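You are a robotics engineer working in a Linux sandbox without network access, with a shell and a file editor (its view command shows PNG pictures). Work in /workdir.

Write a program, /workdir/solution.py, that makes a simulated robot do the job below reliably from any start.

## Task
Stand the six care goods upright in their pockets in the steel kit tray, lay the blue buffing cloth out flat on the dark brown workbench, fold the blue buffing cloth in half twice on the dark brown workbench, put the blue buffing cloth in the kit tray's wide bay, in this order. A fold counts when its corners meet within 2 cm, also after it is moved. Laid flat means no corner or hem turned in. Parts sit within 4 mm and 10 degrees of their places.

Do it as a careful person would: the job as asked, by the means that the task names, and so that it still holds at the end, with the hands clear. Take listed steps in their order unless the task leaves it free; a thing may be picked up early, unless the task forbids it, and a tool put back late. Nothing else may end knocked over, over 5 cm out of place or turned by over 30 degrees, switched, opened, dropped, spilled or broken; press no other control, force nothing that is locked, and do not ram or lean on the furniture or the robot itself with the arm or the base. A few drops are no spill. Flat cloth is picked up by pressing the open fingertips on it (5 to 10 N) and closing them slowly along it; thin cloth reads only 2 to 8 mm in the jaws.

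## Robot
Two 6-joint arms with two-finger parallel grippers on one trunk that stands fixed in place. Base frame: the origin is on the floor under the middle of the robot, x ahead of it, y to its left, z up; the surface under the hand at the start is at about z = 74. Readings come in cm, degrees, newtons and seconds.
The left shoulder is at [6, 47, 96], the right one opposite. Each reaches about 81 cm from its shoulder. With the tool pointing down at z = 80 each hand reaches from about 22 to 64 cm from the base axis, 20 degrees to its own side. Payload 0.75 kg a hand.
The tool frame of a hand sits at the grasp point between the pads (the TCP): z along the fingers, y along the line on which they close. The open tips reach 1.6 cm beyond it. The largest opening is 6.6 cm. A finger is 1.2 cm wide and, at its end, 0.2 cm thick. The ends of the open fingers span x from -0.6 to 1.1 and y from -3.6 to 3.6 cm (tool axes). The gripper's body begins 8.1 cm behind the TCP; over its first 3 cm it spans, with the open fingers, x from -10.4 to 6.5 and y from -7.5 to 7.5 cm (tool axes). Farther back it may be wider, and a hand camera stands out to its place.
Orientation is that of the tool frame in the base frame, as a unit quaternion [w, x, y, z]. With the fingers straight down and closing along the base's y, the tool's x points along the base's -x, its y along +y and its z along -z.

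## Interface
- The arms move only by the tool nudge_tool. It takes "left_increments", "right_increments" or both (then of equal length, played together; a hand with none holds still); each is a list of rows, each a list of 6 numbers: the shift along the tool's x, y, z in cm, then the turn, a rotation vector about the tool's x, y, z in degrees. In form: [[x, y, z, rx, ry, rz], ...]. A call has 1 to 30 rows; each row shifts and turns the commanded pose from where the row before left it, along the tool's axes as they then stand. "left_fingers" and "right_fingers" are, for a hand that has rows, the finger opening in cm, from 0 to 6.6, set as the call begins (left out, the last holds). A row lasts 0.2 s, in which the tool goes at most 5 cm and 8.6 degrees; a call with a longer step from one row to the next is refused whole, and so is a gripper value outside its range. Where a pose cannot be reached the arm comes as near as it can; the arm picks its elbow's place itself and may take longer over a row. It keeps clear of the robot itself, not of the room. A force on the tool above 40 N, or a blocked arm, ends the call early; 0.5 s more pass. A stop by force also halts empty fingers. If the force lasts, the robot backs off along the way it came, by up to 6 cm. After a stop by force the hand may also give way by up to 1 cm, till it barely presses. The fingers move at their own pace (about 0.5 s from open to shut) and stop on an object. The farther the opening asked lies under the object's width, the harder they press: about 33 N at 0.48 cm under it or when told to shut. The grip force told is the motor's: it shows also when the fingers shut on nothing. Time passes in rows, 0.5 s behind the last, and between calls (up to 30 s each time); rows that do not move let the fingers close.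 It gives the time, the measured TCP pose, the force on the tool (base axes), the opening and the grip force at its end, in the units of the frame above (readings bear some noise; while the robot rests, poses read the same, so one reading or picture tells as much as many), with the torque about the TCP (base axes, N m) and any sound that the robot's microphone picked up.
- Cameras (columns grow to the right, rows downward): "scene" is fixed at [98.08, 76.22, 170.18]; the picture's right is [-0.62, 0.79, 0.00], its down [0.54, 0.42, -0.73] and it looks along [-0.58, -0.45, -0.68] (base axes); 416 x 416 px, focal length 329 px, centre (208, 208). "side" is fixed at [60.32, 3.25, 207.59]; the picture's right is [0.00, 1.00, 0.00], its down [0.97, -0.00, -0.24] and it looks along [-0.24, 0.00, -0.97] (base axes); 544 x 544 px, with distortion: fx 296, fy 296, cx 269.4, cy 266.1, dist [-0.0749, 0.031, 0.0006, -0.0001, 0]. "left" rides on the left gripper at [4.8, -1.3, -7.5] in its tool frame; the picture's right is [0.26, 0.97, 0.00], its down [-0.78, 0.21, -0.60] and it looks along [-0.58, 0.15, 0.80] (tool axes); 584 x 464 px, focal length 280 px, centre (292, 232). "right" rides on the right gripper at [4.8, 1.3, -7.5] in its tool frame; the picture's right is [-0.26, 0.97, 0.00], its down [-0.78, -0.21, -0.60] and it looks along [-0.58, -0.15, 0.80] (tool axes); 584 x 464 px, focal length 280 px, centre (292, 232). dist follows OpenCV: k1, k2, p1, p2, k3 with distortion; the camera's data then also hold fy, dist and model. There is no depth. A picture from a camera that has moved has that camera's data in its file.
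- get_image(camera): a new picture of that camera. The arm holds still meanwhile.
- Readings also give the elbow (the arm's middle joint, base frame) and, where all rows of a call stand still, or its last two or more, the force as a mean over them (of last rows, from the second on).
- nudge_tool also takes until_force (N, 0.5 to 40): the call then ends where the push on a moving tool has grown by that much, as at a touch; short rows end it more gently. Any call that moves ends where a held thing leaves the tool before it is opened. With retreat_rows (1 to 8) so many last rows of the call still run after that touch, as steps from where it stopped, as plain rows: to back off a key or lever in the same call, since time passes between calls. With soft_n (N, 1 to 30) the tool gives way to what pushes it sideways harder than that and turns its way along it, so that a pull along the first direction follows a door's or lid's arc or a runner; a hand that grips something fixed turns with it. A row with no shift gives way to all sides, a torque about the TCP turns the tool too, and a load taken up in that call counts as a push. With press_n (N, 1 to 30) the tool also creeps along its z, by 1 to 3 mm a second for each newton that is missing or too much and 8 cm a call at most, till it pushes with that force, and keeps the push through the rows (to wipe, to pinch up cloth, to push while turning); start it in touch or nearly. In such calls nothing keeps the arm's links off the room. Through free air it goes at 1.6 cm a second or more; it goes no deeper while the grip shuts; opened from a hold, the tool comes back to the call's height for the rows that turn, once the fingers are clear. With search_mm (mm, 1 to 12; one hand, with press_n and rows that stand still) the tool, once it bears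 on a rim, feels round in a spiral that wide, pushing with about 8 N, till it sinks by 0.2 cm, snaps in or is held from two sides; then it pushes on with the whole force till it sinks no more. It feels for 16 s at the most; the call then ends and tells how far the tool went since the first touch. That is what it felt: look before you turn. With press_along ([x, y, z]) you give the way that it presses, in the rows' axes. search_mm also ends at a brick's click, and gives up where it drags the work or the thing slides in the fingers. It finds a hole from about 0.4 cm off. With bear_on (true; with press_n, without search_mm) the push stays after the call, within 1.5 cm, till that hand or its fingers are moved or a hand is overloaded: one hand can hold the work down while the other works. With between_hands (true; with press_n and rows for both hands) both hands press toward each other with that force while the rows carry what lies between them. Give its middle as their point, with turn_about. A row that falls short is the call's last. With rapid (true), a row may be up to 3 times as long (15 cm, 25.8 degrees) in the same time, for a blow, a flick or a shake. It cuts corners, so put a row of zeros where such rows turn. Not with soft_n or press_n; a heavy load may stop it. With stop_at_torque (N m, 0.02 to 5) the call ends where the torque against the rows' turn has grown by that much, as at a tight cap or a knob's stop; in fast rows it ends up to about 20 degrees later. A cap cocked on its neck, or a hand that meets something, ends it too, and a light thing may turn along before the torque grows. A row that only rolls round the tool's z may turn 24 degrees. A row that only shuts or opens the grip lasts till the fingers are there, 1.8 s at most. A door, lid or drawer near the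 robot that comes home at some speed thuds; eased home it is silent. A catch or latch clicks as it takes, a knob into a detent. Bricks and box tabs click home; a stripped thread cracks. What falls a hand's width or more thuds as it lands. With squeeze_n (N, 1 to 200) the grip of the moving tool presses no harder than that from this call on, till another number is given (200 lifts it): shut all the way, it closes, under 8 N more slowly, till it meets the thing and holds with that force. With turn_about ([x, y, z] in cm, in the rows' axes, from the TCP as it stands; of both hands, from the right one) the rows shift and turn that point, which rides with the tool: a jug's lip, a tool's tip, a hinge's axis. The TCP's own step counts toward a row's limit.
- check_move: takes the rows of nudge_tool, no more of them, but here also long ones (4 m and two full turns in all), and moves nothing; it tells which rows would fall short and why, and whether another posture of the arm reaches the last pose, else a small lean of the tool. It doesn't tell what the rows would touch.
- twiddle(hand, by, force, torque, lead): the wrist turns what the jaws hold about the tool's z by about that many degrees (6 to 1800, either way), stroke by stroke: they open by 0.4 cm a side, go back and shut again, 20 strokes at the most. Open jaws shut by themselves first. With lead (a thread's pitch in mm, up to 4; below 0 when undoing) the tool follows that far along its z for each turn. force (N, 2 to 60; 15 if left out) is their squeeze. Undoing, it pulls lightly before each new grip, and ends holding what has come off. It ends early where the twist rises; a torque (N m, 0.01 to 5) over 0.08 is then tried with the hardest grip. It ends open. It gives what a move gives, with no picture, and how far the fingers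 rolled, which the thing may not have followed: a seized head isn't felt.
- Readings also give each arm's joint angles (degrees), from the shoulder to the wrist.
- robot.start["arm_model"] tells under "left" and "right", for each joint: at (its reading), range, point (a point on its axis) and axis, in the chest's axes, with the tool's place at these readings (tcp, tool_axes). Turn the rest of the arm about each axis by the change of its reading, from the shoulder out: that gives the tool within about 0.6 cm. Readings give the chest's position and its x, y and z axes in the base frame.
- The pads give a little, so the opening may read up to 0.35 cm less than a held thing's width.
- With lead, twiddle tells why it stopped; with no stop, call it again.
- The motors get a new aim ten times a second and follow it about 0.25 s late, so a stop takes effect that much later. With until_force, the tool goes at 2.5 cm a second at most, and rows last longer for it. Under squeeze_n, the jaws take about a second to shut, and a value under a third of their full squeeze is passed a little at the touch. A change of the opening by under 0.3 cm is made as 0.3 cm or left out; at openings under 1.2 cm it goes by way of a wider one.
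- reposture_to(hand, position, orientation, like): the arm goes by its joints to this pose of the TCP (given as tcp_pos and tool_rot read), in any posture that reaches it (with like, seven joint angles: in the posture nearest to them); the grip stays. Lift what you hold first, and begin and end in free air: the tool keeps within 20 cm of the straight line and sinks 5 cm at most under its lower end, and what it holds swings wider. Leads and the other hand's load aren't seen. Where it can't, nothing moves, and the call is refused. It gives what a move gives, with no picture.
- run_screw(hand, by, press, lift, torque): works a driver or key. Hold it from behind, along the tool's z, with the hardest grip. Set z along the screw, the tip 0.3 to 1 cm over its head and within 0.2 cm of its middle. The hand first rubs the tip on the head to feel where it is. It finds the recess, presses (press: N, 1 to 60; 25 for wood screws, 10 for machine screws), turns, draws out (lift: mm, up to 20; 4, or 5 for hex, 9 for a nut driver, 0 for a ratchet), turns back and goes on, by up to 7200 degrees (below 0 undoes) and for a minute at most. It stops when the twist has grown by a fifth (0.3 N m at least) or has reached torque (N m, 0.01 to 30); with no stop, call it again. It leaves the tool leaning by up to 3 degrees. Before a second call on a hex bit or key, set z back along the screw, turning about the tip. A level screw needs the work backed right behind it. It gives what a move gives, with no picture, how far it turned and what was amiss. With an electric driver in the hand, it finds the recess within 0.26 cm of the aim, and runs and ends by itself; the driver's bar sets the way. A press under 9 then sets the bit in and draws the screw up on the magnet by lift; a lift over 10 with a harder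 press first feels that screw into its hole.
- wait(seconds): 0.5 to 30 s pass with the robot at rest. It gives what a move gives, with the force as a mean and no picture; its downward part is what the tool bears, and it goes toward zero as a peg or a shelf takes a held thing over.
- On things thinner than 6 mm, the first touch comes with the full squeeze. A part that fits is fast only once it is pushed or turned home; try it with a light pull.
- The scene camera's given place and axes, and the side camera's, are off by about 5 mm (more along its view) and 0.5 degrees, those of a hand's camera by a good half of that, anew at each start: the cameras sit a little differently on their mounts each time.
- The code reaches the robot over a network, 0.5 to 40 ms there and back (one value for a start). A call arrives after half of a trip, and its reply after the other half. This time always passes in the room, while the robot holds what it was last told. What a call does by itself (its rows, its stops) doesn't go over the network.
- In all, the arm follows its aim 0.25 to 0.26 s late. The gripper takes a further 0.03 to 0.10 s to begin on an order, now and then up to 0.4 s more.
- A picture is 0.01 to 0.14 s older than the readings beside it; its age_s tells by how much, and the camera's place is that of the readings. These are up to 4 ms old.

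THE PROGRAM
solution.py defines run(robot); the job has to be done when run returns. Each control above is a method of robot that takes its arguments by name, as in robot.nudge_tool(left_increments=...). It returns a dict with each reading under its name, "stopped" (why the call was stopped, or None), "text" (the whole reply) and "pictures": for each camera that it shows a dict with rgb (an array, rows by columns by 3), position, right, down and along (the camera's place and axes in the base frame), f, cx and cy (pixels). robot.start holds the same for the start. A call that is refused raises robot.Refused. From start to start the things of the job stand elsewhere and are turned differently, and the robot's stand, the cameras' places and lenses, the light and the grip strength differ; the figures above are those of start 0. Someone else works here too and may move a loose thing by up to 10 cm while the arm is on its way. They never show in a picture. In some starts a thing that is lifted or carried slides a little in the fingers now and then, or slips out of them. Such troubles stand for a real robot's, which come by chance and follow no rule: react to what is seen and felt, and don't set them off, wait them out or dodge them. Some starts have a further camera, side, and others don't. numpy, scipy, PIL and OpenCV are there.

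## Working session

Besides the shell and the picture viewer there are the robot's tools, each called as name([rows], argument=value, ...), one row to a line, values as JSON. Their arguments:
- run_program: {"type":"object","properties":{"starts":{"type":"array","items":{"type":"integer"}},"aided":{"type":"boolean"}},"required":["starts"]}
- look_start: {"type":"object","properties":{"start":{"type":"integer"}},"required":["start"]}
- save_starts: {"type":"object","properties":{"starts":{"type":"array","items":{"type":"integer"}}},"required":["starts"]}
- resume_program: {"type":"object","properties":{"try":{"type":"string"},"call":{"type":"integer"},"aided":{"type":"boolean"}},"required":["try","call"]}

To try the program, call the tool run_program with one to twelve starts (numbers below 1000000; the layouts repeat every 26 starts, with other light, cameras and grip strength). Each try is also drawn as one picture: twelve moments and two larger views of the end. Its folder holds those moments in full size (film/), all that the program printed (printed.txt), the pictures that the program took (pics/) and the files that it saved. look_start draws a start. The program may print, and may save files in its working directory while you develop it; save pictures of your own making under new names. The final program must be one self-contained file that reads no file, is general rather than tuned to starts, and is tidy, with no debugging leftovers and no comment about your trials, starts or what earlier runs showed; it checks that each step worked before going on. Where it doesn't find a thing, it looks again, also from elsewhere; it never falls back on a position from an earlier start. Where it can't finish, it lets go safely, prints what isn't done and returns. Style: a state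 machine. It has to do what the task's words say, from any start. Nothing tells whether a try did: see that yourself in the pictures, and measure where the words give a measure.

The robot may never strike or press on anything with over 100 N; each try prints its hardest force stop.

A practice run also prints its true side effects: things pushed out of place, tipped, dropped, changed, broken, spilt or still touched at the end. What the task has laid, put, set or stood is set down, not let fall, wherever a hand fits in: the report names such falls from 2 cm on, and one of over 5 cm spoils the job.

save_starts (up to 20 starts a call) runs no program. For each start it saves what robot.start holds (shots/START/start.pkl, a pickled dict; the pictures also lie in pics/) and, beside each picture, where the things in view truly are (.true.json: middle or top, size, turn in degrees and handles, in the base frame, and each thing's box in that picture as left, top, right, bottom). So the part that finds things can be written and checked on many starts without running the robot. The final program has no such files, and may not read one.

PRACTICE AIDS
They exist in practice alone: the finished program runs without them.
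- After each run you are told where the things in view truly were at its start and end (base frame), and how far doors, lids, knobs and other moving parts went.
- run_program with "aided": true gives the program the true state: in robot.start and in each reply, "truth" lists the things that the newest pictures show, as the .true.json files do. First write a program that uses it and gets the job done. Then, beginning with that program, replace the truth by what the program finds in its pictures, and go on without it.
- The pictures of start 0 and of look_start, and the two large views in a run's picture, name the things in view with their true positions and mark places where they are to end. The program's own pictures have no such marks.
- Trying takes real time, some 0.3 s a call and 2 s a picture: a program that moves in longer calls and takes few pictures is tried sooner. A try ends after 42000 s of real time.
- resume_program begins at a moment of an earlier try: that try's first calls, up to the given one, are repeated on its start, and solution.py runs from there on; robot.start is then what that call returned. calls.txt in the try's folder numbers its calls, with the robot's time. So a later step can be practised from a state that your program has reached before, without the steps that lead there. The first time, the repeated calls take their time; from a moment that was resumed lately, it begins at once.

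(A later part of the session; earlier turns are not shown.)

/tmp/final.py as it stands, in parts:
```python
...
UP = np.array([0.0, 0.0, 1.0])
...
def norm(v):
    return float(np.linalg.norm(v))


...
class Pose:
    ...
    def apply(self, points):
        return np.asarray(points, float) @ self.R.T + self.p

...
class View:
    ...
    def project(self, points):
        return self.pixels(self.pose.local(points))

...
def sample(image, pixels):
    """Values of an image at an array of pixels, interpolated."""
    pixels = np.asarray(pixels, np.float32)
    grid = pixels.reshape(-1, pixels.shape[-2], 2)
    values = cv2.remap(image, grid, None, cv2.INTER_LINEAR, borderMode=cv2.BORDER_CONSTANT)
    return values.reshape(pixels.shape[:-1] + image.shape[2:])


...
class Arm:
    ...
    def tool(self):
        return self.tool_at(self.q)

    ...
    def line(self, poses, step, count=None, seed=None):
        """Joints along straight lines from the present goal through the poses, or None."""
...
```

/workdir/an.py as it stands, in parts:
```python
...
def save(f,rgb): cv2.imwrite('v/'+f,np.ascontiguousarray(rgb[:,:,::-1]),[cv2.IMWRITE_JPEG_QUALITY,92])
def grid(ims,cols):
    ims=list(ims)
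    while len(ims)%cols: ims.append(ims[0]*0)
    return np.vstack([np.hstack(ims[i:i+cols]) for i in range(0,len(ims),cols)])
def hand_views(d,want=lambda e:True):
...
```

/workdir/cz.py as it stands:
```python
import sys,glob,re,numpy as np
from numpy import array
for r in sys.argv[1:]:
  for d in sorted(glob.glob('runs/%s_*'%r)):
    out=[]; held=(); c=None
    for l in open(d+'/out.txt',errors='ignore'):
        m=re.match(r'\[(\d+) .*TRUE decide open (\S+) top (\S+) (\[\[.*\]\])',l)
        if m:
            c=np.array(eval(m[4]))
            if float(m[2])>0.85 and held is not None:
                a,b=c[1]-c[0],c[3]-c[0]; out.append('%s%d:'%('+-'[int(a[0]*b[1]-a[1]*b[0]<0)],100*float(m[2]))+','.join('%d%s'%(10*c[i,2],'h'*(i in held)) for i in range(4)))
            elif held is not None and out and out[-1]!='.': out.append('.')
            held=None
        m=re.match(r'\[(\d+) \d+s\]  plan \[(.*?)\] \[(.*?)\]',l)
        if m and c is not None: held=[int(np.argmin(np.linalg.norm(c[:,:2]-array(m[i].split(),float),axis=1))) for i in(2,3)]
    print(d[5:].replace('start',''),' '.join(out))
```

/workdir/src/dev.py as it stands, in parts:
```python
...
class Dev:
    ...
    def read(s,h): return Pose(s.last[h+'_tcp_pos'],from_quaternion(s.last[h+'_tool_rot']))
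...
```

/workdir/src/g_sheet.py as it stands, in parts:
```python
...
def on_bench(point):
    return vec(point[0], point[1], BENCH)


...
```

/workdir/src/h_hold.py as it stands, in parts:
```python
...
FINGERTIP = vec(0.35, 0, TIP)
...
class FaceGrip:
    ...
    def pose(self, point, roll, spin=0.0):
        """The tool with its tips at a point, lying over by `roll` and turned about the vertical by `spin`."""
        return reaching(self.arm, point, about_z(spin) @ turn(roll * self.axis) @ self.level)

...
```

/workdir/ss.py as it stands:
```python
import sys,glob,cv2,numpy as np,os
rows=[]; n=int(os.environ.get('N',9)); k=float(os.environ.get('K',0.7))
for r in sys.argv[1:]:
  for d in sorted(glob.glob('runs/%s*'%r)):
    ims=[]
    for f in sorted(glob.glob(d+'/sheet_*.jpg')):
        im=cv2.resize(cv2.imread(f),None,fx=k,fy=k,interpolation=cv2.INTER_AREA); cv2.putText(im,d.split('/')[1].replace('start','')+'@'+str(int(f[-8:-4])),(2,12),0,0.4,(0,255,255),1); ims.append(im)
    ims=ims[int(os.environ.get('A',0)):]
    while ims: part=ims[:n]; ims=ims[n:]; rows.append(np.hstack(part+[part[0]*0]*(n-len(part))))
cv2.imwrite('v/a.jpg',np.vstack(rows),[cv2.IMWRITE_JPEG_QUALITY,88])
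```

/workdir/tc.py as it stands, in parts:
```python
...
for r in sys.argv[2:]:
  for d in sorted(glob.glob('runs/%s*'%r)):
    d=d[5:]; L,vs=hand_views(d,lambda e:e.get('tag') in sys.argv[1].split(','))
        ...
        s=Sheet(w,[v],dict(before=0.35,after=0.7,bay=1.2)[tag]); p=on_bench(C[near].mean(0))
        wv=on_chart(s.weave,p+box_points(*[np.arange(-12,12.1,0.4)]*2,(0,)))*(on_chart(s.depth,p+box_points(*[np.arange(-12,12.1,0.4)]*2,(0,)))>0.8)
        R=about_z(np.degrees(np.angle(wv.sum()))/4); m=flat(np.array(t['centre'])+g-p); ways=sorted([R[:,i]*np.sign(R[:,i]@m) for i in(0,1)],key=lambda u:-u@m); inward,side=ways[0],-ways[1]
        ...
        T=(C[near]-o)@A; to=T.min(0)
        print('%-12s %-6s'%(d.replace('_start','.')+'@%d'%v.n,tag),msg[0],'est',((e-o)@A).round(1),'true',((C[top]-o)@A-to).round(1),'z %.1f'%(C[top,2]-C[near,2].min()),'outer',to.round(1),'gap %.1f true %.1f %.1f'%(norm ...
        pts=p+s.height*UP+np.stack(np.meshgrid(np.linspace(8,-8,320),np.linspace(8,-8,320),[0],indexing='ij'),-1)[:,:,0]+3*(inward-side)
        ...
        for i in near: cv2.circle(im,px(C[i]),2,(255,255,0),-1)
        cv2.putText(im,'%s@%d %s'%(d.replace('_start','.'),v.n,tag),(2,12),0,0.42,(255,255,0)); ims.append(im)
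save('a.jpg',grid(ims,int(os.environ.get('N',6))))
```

```bash
cd /workdir && sed -i 's/^        wv=on_chart/        if s.outline is None or on_chart(s.sharpness,p)<0.02: continue\n        wv=on_chart/' tc.py && sed -i "s/'FLAP'\*(c is None))/'FLAP'*(c is None),'sh %.3f'%on_chart(s.sharpness,p),((v.pose.p-p)@A\/(v.pose.p[2]-BENCH)).round(1))/" tc.py && python3 tc.py before,after,bay 179_ 182_ 183_
```

```text
179.44@752   before   top 0.51 0.07 est [ 0.  -0.5] true [0. 0.] z 0.0 outer [-0.2 -0.3] gap 0.5 true 1.3 1.5  sh 0.038 [0.2 0.2]
179.44@775   after    top 0.51 0.03 est [0.1 1.2] true [0.6 1.5] z 1.3 outer [-0.3 -0.4] gap 1.2 true 1.5 2.0  sh 0.037 [0.2 0.2]
179.44@825   bay      top 0.61 0.17 est [5.4 0.8] true [0.5 1.3] z 0.6 outer [-0.2 -0.1] gap 5.5 true 1.3 1.4  sh 0.034 [0.3 0.1]
179.44@827   bay      top 0.25 0.26 est [ 3.9 -2.2] true [0.5 1.3] z 0.6 outer [-0.2 -0.4] gap 4.5 true 1.3 1.4 FLAP sh 0.023 [-0.4  0.5]
179.44@829   bay      top 0.21 0.35 est [1.5 5.8] true [0.5 1.3] z 0.6 outer [-0.6  1.5] gap 6.0 true 1.3 1.4 FLAP sh 0.022 [ 0.1 -0.6]
179.49@281   before   top 0.58 0.01 est [-0.4 -0.1] true [0.2 0. ] z 0.1 outer [-0.2  0. ] gap 0.4 true 0.2 0.2  sh 0.038 [0.2 0.2]
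179.49@301   after    top 0.51 0.01 est [0.3 0.3] true [0.3 0.5] z 1.4 outer [-0.2 -0.3] gap 0.4 true 0.6 1.4  sh 0.038 [0.2 0.2]
179.49@347   bay      top 0.50 0.02 est [0.4 0.2] true [0.3 0.6] z 0.9 outer [-0.3 -0.2] gap 0.4 true 0.6 1.0  sh 0.031 [0.4 0.1]
179.49@349   bay      top 0.48 0.03 est [0.3 0.2] true [0.3 0.6] z 0.9 outer [-0.2 -0.4] gap 0.3 true 0.6 1.0  sh 0.024 [-0.3  0.5]
179.49@351   bay      top 0.38 0.05 est [1.4 1.5] true [0.3 0.6] z 0.9 outer [0.9 1.3] gap 2.0 true 0.6 1.0  sh 0.022 [ 0.1 -0.6]
182.102@548  before   top 0.51 0.01 est [ 0.2 -0.4] true [0.9 0. ] z 0.0 outer [-0.6  0.2] gap 0.5 true 1.0 1.0  sh 0.041 [0.2 0. ]
182.102@568  after    top 0.51 0.02 est [1.6 0.5] true [1.8 1.1] z 0.7 outer [-0.3 -0.7] gap 1.7 true 1.9 2.0  sh 0.041 [0.3 0.1]
182.102@605  bay      top 0.51 0.02 est [ 0.9 -0.1] true [1.1 0.8] z 0.7 outer [-0.  -0.7] gap 0.9 true 2.4 2.4  sh 0.034 [ 0.3 -0.1]
182.89@868   before   top 0.60 0.05 est [0.2 0.7] true [0.4 1.2] z 1.5 outer [-0.2  0.3] gap 0.7 true 1.3 2.0  sh 0.044 [0.  0.2]
182.89@890   after    top 0.40 0.13 est [1.5 1.9] true [1.9 3.4] z 0.7 outer [-0.2  0. ] gap 2.4 true 3.8 3.9  sh 0.045 [0.1 0.1]
182.92@1254  before   top 0.52 0.02 est [ 0.1 -0.4] true [1.1 0.4] z 0.8 outer [-0.2 -0.3] gap 0.4 true 1.1 1.4  sh 0.046 [-0.   0.1]
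182.92@1276  after    top 0.50 0.03 est [1.  0.8] true [1.4 1. ] z 1.7 outer [-0.2 -0.7] gap 1.3 true 1.6 2.3  sh 0.048 [0.  0.1]
182.92@1319  bay      top 0.48 0.02 est [0.7 0.5] true [1.6 0.9] z 1.5 outer [-0.4  0.1] gap 0.9 true 1.8 2.0  sh 0.032 [0.3 0.1]
182.92@1321  bay      top 0.46 0.06 est [2.4 1.1] true [1.7 0.9] z 1.5 outer [0.9 0.7] gap 2.6 true 1.8 2.0  sh 0.024 [-0.3  0.5]
182.92@1323  bay      top 0.42 0.45 est [5.3 3.9] true [1.6 0.9] z 1.5 outer [ 0.8 -1.7] gap 6.6 true 1.8 2.0 FLAP sh 0.021 [ 0.1 -0.6]
182.96@613   before   top 0.55 0.04 est [ 0.1 -0.1] true [0.8 0. ] z 0.3 outer [-0.3 -0.6] gap 0.1 true 1.1 1.2  sh 0.041 [0.  0.2]
182.96@636   after    top 0.47 0.14 est [ 0.8 -0.1] true [1.7 2.2] z 1.8 outer [-0.2 -0.4] gap 0.8 true 2.8 3.4  sh 0.042 [0.1 0.2]
183.109@425  before   top 0.52 0.02 est [-0.1  0.4] true [0.3 0.7] z 0.5 outer [-0.3  0.2] gap 0.4 true 0.7 0.9  sh 0.045 [ 0.1 -0. ]
183.109@447  after    top 0.49 0.49 est [0.6 0.3] true [2.6 3.3] z 2.3 outer [0.2 0.1] gap 0.7 true 3.7 4.3 FLAP sh 0.046 [ 0.1 -0.1]
183.113@214  before   top 0.57 0.03 est [-1.1  2. ] true [0.  2.6] z 0.1 outer [-1.4 -0.2] gap 2.3 true 2.7 2.7  sh 0.039 [0.2 0.2]
183.113@237  after    top 0.44 0.07 est [0.7 1.8] true [0. 2.] z 0.5 outer [-0.6 -0.2] gap 1.9 true 2.6 2.6  sh 0.038 [0.3 0.2]
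183.116@320  before   top 0.54 0.02 est [0.3 0.3] true [0.4 0.6] z 0.5 outer [-0.3  0.1] gap 0.4 true 0.7 0.9  sh 0.045 [0.  0.1]
183.116@342  after    top 0.46 0.80 est [0.6 5.3] true [0.4 1.8] z 0.4 outer [-0.1 -0.8] gap 5.4 true 2.6 2.6 FLAP sh 0.046 [0.1 0.2]
```

View /workdir/v/a.jpg

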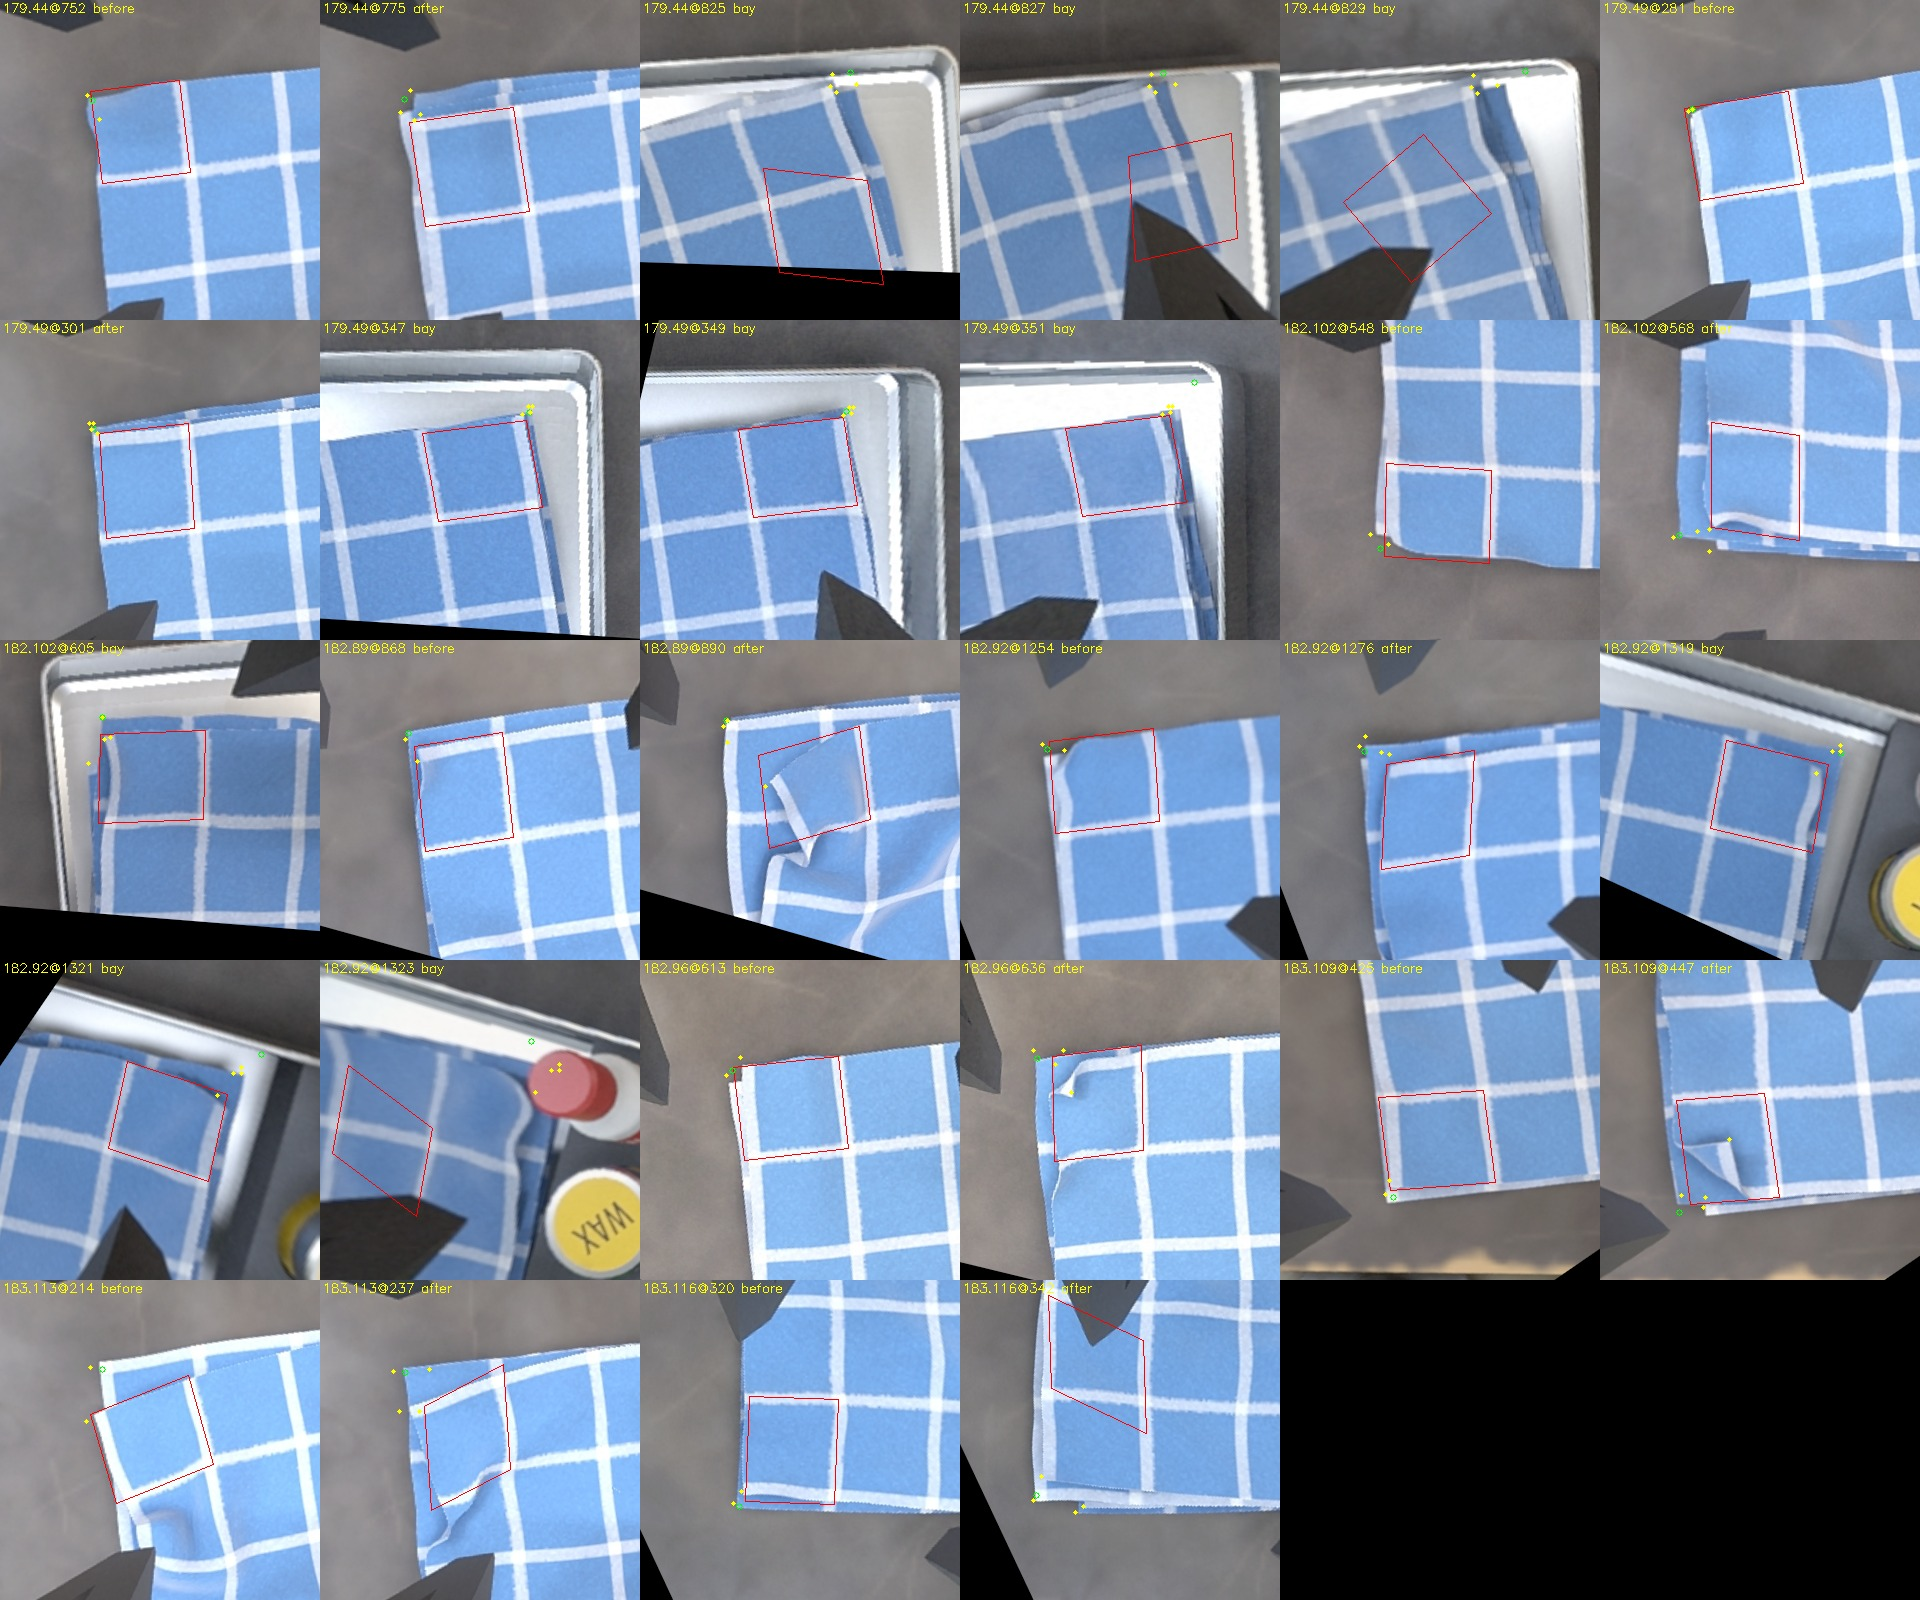

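```bash
cd /workdir && cat > fy.py <<'E'
exec(open('sh.py').read())
ims=[]
for r in sys.argv[1:]:
  for d in sorted(glob.glob('runs/%s*'%r)):
    d=d[5:]; L,vs=hand_views(d,lambda e:e.get('tag','').startswith(('fly','after')))
    for v in vs:
        if 'target' in v.e: c,inward,side=v.e['target']; tip=on_bench(v.tool.apply(FINGERTIP))
        A=np.array([np.cross(-inward,UP),-inward]); pts=tip+0.7*UP+np.stack(np.meshgrid(np.linspace(6,-10,320),np.linspace(8,-14,440),indexing='ij'),-1)@A
        im=(255*(sample(v.rgb,v.project(pts))/255.)**0.8).astype(np.uint8); px=lambda x:tuple((((6,8)-(x-tip)@A.T)[::-1]*20).astype(int).tolist())
        cv2.circle(im,px(tip),3,(255,0,0),1); cv2.circle(im,px(v.pose.p),3,(0,255,0),1); cv2.line(im,px(c),px(c-14*side),(255,255,0))
        cv2.putText(im,'%s@%d %s'%(d.replace('_start','.'),v.n,v.e['tag']),(2,12),0,0.42,(255,255,0)); ims.append(im)
save('a.jpg',grid(ims,int(os.environ.get('N',3))))
E
python3 fy.py 184_
```

```text
(no output)
```

View /workdir/v/a.jpg

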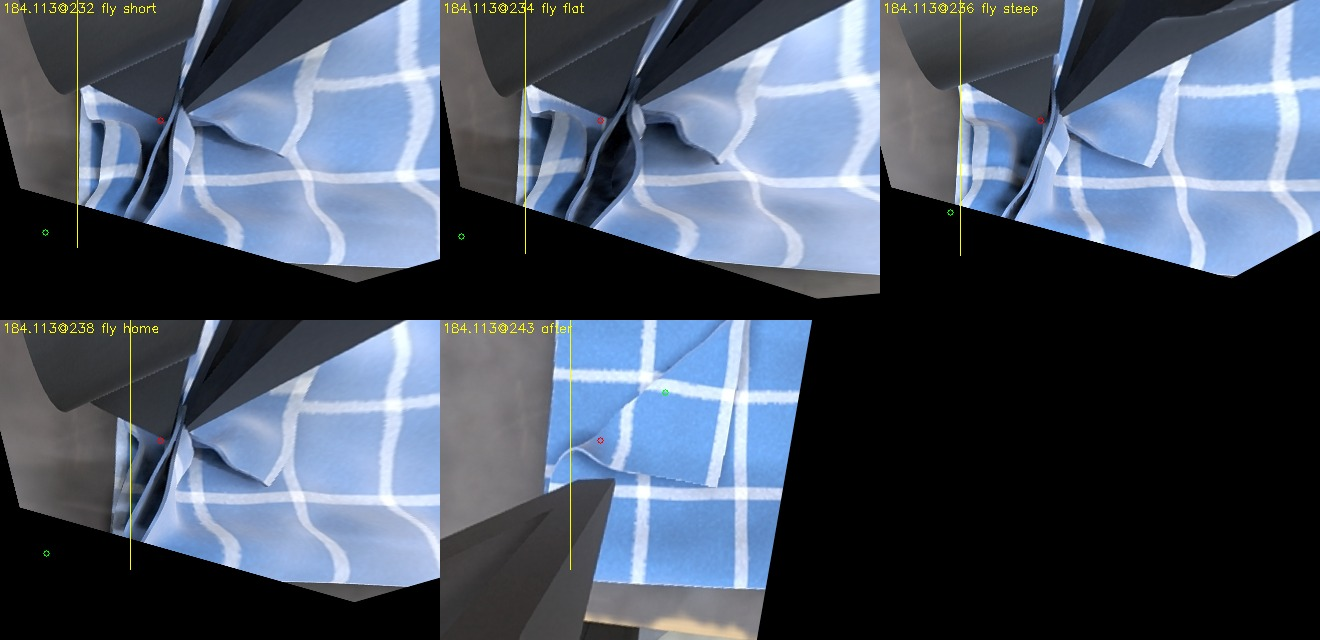

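```bash
cd /workdir && A=0 N=7 K=0.85 python3 ss.py 183_start107; grep -h " plan \|  iron\|span.*lag" runs/183_start107/out.txt | awk '/plan/{if(l)print l; print; l=""} /span/{l=$0}' | cut -c1-210 | sed 's/array//g' | tail -16; python3 cz.py 183
```

```text
[221 427s]   span 29.3 lag 0.77
[239 463s]  plan [24.86 11.8 ] [ 26.2 -26.6] [(([26.36,  8.55]), 2, 0.0), (([ 26.45, -22.85]), 2, 0.0)] lay [41.5 -7. ] 0 -1 hang 26.0 cost 2.6 hem
[258 492s]   span 30.1 lag 1.10
[276 526s]  plan [54.72 11.4 ] [ 50.78 -27.4 ] [(([53.72,  7.9 ]), -6, 15.0), (([ 50.03, -23.65]), 174, 0.0)] lay [43.   0.5] -6 1 hang 26.0 cost 4.1 again
[300 563s]   span 31.6 lag 1.16
[318 599s]  plan [58.4  19.76] [ 61.7 -17.9] [(([57.9 , 16.01]), 5, 11.0), (([ 59.95, -14.65]), 5, 30.0)] lay [41.5 -7. ] 0 -1 hang 26.0 cost 2.6 over
[341 632s]   span 29.8 lag 0.78
[356 663s]  plan [49.8  10.96] [ 47.4 -24.6] [(([48.55,  7.46]), -4, 3.0), (([ 46.65, -21.1 ]), 176, 0.0)] lay [43.   0.5] -6 1 hang 26.0 cost 4.1 hem
[385 705s]   span 29.4 lag 1.46
[403 740s]  plan [59.19 17.6 ] [ 57.35 -18.2 ] [(([57.94, 14.1 ]), -3, 14.0), (([ 56.35, -14.7 ]), 177, 10.0)] lay [43.   0.5] -6 1 hang 26.0 cost 4.1 again
[429 779s]   span 27.6 lag 1.06
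[447 815s]  plan [59.97 16.6 ] [ 57.2  -19.18] [(([58.47, 13.35]), -4, 16.0), (([ 56.45, -15.68]), 176, 8.0)] lay [41.5 -7. ] 0 -1 hang 26.0 cost 2.6 over
[481 858s]   span 30.9 lag 1.60
[495 893s]  plan [50.4  11.71] [ 50.9 -23.1] [(([49.4 ,  7.96]), 1, 5.0), (([ 49.65, -19.6 ]), 181, 0.0)] lay [43.   0.5] -6 1 hang 26.0 cost 4.1 hem
[514 929s]   span 25.9 lag 1.10
[532 965s]  plan [30.91 18.91] [ 28.2  -14.07] [(([31.91, 15.41]), -5, 0.0), (([ 29.7 , -11.07]), -5, 0.0)] lay [41.5 -7. ] 0 -1 hang 26.0 cost 2.6 again
183_107 -94:2,6h,1h,1 -93:1h,5,1,1h . +86:5,12h,2h,1 +89:3,19h,1h,1 . -89:1h,22,1,2h .
183_109 +98:11,8h,1h,11
183_113 -98:2h,2,1,3h .
183_116 +90:-32h,1,1,2h +98:5,1h,1h,6 .
```

View /workdir/v/a.jpg

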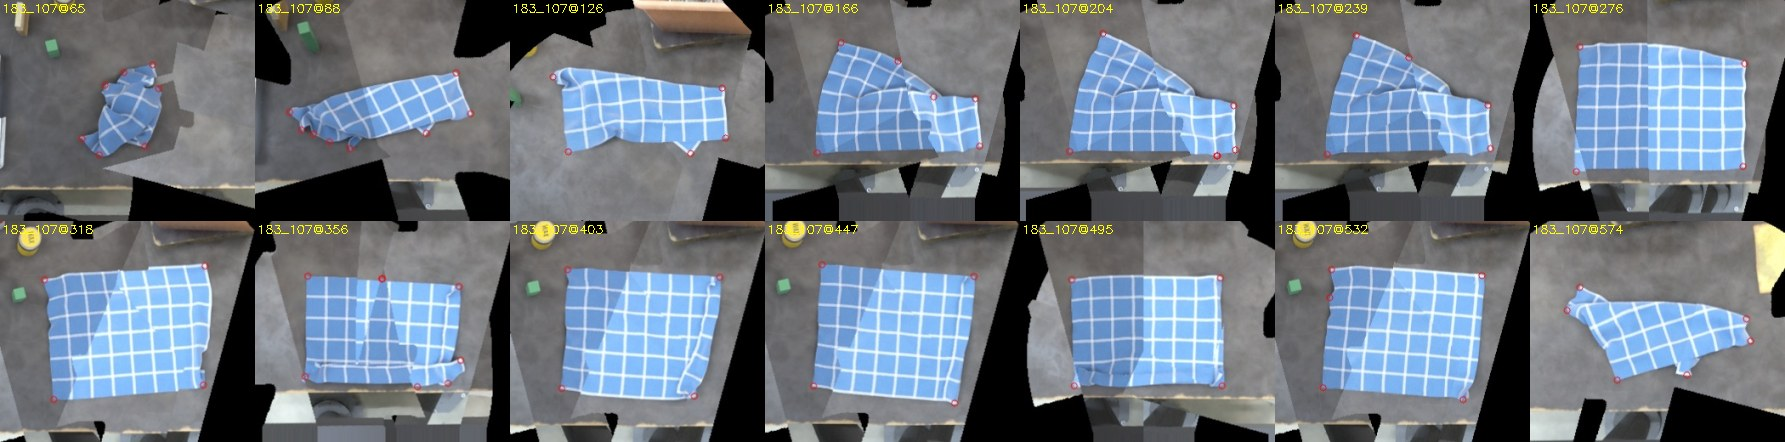

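```bash
cd /workdir && cat > mkv.py <<'E'
import sys,glob,re,numpy as np
from numpy import array
for r in sys.argv[1:]:
  for d in sorted(glob.glob('runs/%s_*'%r)):
    out=[]; c=None; dbt=''
    for l in open(d+'/out.txt',errors='ignore'):
        m=re.match(r'\[(\d+) .*TRUE decide open (\S+) top (\S+) (\[\[.*\]\])',l)
        if m: c=np.array(eval(m[4])); out.append('%d'%(100*float(m[2])))
        m=re.match(r'\[(\d+) \d+s\]  plan \[(.*?)\] \[(.*?)\].* (\w+)$',l)
        if m and c is not None:
            e=[array(m[i].split(),float) for i in(2,3)]; ds=[np.linalg.norm(c[:,:2]-p,axis=1) for p in e]
            out.append({'hem':'h','again':'h','over':'O','ends':'e'}.get(m[4],'?')+''.join('ABCD'[x.argmin()] if x.min()<4.5 else '_' for x in ds)+('s' if np.linalg.norm(e[0]-e[1])<37 else ''))
        m=re.match(r'\[(\d+) \d+s\] PULL \[(.*?)\]',l)
        if m and c is not None: x=np.linalg.norm(c[:,:2]-array(m[2].split(),float),axis=1); out.append('p'+('ABCD'[x.argmin()] if x.min()<4.5 else '_'))
        if '] FOLD1' in l: out.append('|F1|')
        if re.search(r'\] FOLD2 \[',l): out.append('|F2|')
        if 'TROUBLE' in l: out.append('!')
    s=re.sub(r'(\d+ \|F1\| ! )+','',' '.join(out)); s=re.sub(r'(2\d ! )+','',s)
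    if len(out)>3: print(d[5:].replace('start',''),s)
E
python3 mkv.py 178 179 180 181 182 183
```

```text
179_38 19 pB 44 hBC 77 hADs 88 hBC ! 88 hBCs 99 |F1| 52 hAD 99 |F1| 54 hAD 97 |F1| 54 hAD 56 pA 48 hADs 74 hBCs 92 hADs 98 |F1| 54 hAD 99 OAD 80 hBC 99
179_44 18 pD ! 17 pD 41 e__ 50 hCBs 89 hDAs 97 OCB 83 hDAs 99 ! 99 OCB 87 hDAs 98 ! 99 OCB 78 hDAs 98 ! 98 OCB 84 hDA 95 OCBs 71 hDAs 97 ! 99 |F1| 49 |F2| 27 27 p_ 30 e_Bs 33
179_46 19 pD 50 eDB 57 hDA 97 ! hCB ! 89 hCB 99 ODA 88 hCB ! 88 h_A 92 OCB 85 hDA ! ! 28 pB 37 eBD 59 hBCs 77 eAC 55 hBCs 96 ! 98 ! 97 ! 98 OBC 82
179_49 17 pA 18 ! pB 28 e_Ds 77 hAD 99 ! 99 ! 99 ! 99 ! 99 |F1| 50 |F2| 26 26 pC 43 h__ 48 hDA 56 pB 42 eBDs 57 hCDs 76 pC 39 eCA 48 hDAs 86 hCBs 86 hDAs 97 ! 98 ! 98 ! 98 ! 98
180_28 23 pD 46 eBD 38 hADs 96 hBC 96 ! 96 92 hAD 99 94 OAD 84 hBC 97 OAD 85 hBC 89 hADs 91 OBC 80 hAD 100 |F1| 50 hAC ! 49 hAC 49 p_ 42 eA_ 55 hBCs 86 hADs 90 hBCs 93 OBC 77 hAD 98 93 |F1| 51
180_30 18 pD 41 eDB 41 hDBs 56 pC 39 eCA 50 hDA 54 pC 35 eCA 53 hDAs 46 eCA 53 hCBs 88 hDA 93 95 |F1| 52 hCB 92 hCB 98 93 hDAs 94 OCB 78 hDA 98 OCB ! 98 OCB 76 hDAs 88 hCB 94 96 ODAs 85
180_32 ! 16 pB pB 31 eDBs 48 pA 51 eAC 56 hBCs 75 hAD 93 OBC 82 hAD 94 hBCs 95 hAD 95 OBC 75 hADs 95 |F1| 50 hAD 96 |F1| 52 hBC 97 OAD 75 hB_s 90 hAD 99 94 hBC 97 |F1| 49
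180_39 19 p_ 39 e_As 42 pC 34 e_Cs 51 pA 42 eA_ ! ! 27 eBCs 71 h__s 68 h_Ds 85 hBCs 91 hAD 90 OBCs 79 hADs 90 hBC 100 |F1| 48 hAC 80 hBC 80 hAD 92 OBCs 78 hAD 91 hBC 92 hAD 89
181_55 21 pD 36 eDB 33 pC 43 e_C 81 hAD 99 |F1| 50 hBC 77 hAD 99 |F1| 51 hBC 83 hAD 98 |F1| 50 hBC 74 hAD 95 |F1| 50 hBC 81 hAD 98 |F1| 50
181_60 20 pD 56 h__s 56 e_B 69 h_As 71 h_A ! ! 22 p_ 32 e_Cs 42 pA 44 eAC 48 hADs 37 eAC ! 37 eAC 56 hADs 73 ! eAC 54 hADs 79 hAD 92 hAD 97 hAD 95 hBC 98 |F1| 50
181_64 19 pD ! 19 pD 49 h_As 77 pA 38 eCA 59 hDA 97 |F1| 51 ! eC_ 77 hDA 99 |F1| 50 hCB 82 hDA 98 |F1| 50 hCA 51 p_ 48 hCB 89 hDA 87 h_Bs 91 |F1| 50 ! e_A 87
181_70 18 p_ ! 25 pB 38 eCA 50 pC 45 eC_s 57 hC_ 59 e_A 77 h_B 76 hDAs 96 hCB 98 |F1| 50 hCB 98 hDAs 94 h_Bs 84 hDAs 84 hCBs 89 hDAs 92 hCBs 86 h__s ! 77 pC 39
182_102 ! 20 pC pB 54 h_Cs 88 hADs ! 89 hADs 98 |F1| 50 |F2| 25 26 pC 32 eC_ 43 hCA 56 pD 46 eDB 56 hCB ! 56 hCBs 95 hDA 98 hCB 95 hDA 99 |F1| 50 hCA 62 hDA 98 |F1| 50 hCA 97 hCB 91 hDA 99 |F1| 50
182_89 21 pB 35 eDBs 35 pA ! 35 pA 45 eCA 56 hCB 48 eCA 56 hCB 56 eCA 59 hCB 61 ! eCA 61 hCB 59 eCA 62 hCB 96 |F1| 50 |F2| 27 pC 45 h__ 50 hACs 55 eAC 53 hADs 60 eAC 57 hB_s 89 hAD 93
182_92 20 pB 44 eBD 61 OA_ 75 hBC 97 |F1| 51 h__ 54 e_D 54 hACs 52 pB 37 eBD 61 hBC 91 hADs 82 hBC 88 hBC 91 hBC 92 hADs 92 OBCs 79 hAD 97 |F1| 50 |F2| 26 26
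182_96 ! ! 18 pD 37 eBD 54 hADs 76 hBC 99 hAD 99 |F1| 51 |F2| 26 pC 53 eDB 56 hCBs 77 hD_s 86 hCBs 88 hDAs 82 hCBs 82 hCB 93 hDA 90 hCBs 94 hDA 96 ODA 80 hCBs 99 hDA 96 hCBs 97 hDA 99 OCB 82
183_107 21 pD 36 h__ 49 hCB 61 hCB 64 hCB 63 hCB 94 hDA 93 ODA 74 hCBs 86 hCBs 89 OCBs 76 hDAs 89 hCBs ! 44
183_109 19 pB 46 eBD 60 hBC 98 ! 99 |F1| 51 |F2| 26 pC 39
183_113 21 p_ 28 eBCs 78 hAD 98 |F1| 51 |F2| 28 28 28 pD 43 hDA ! 43 hDAs 59 pA 41
183_116 19 pB 41 hB_ 43 pA 46 eCA 57 hDA 90 hCB 98 |F1| 50 |F2| 28 27 pB 44 hBCs 55 pD 43 hAD 61
```

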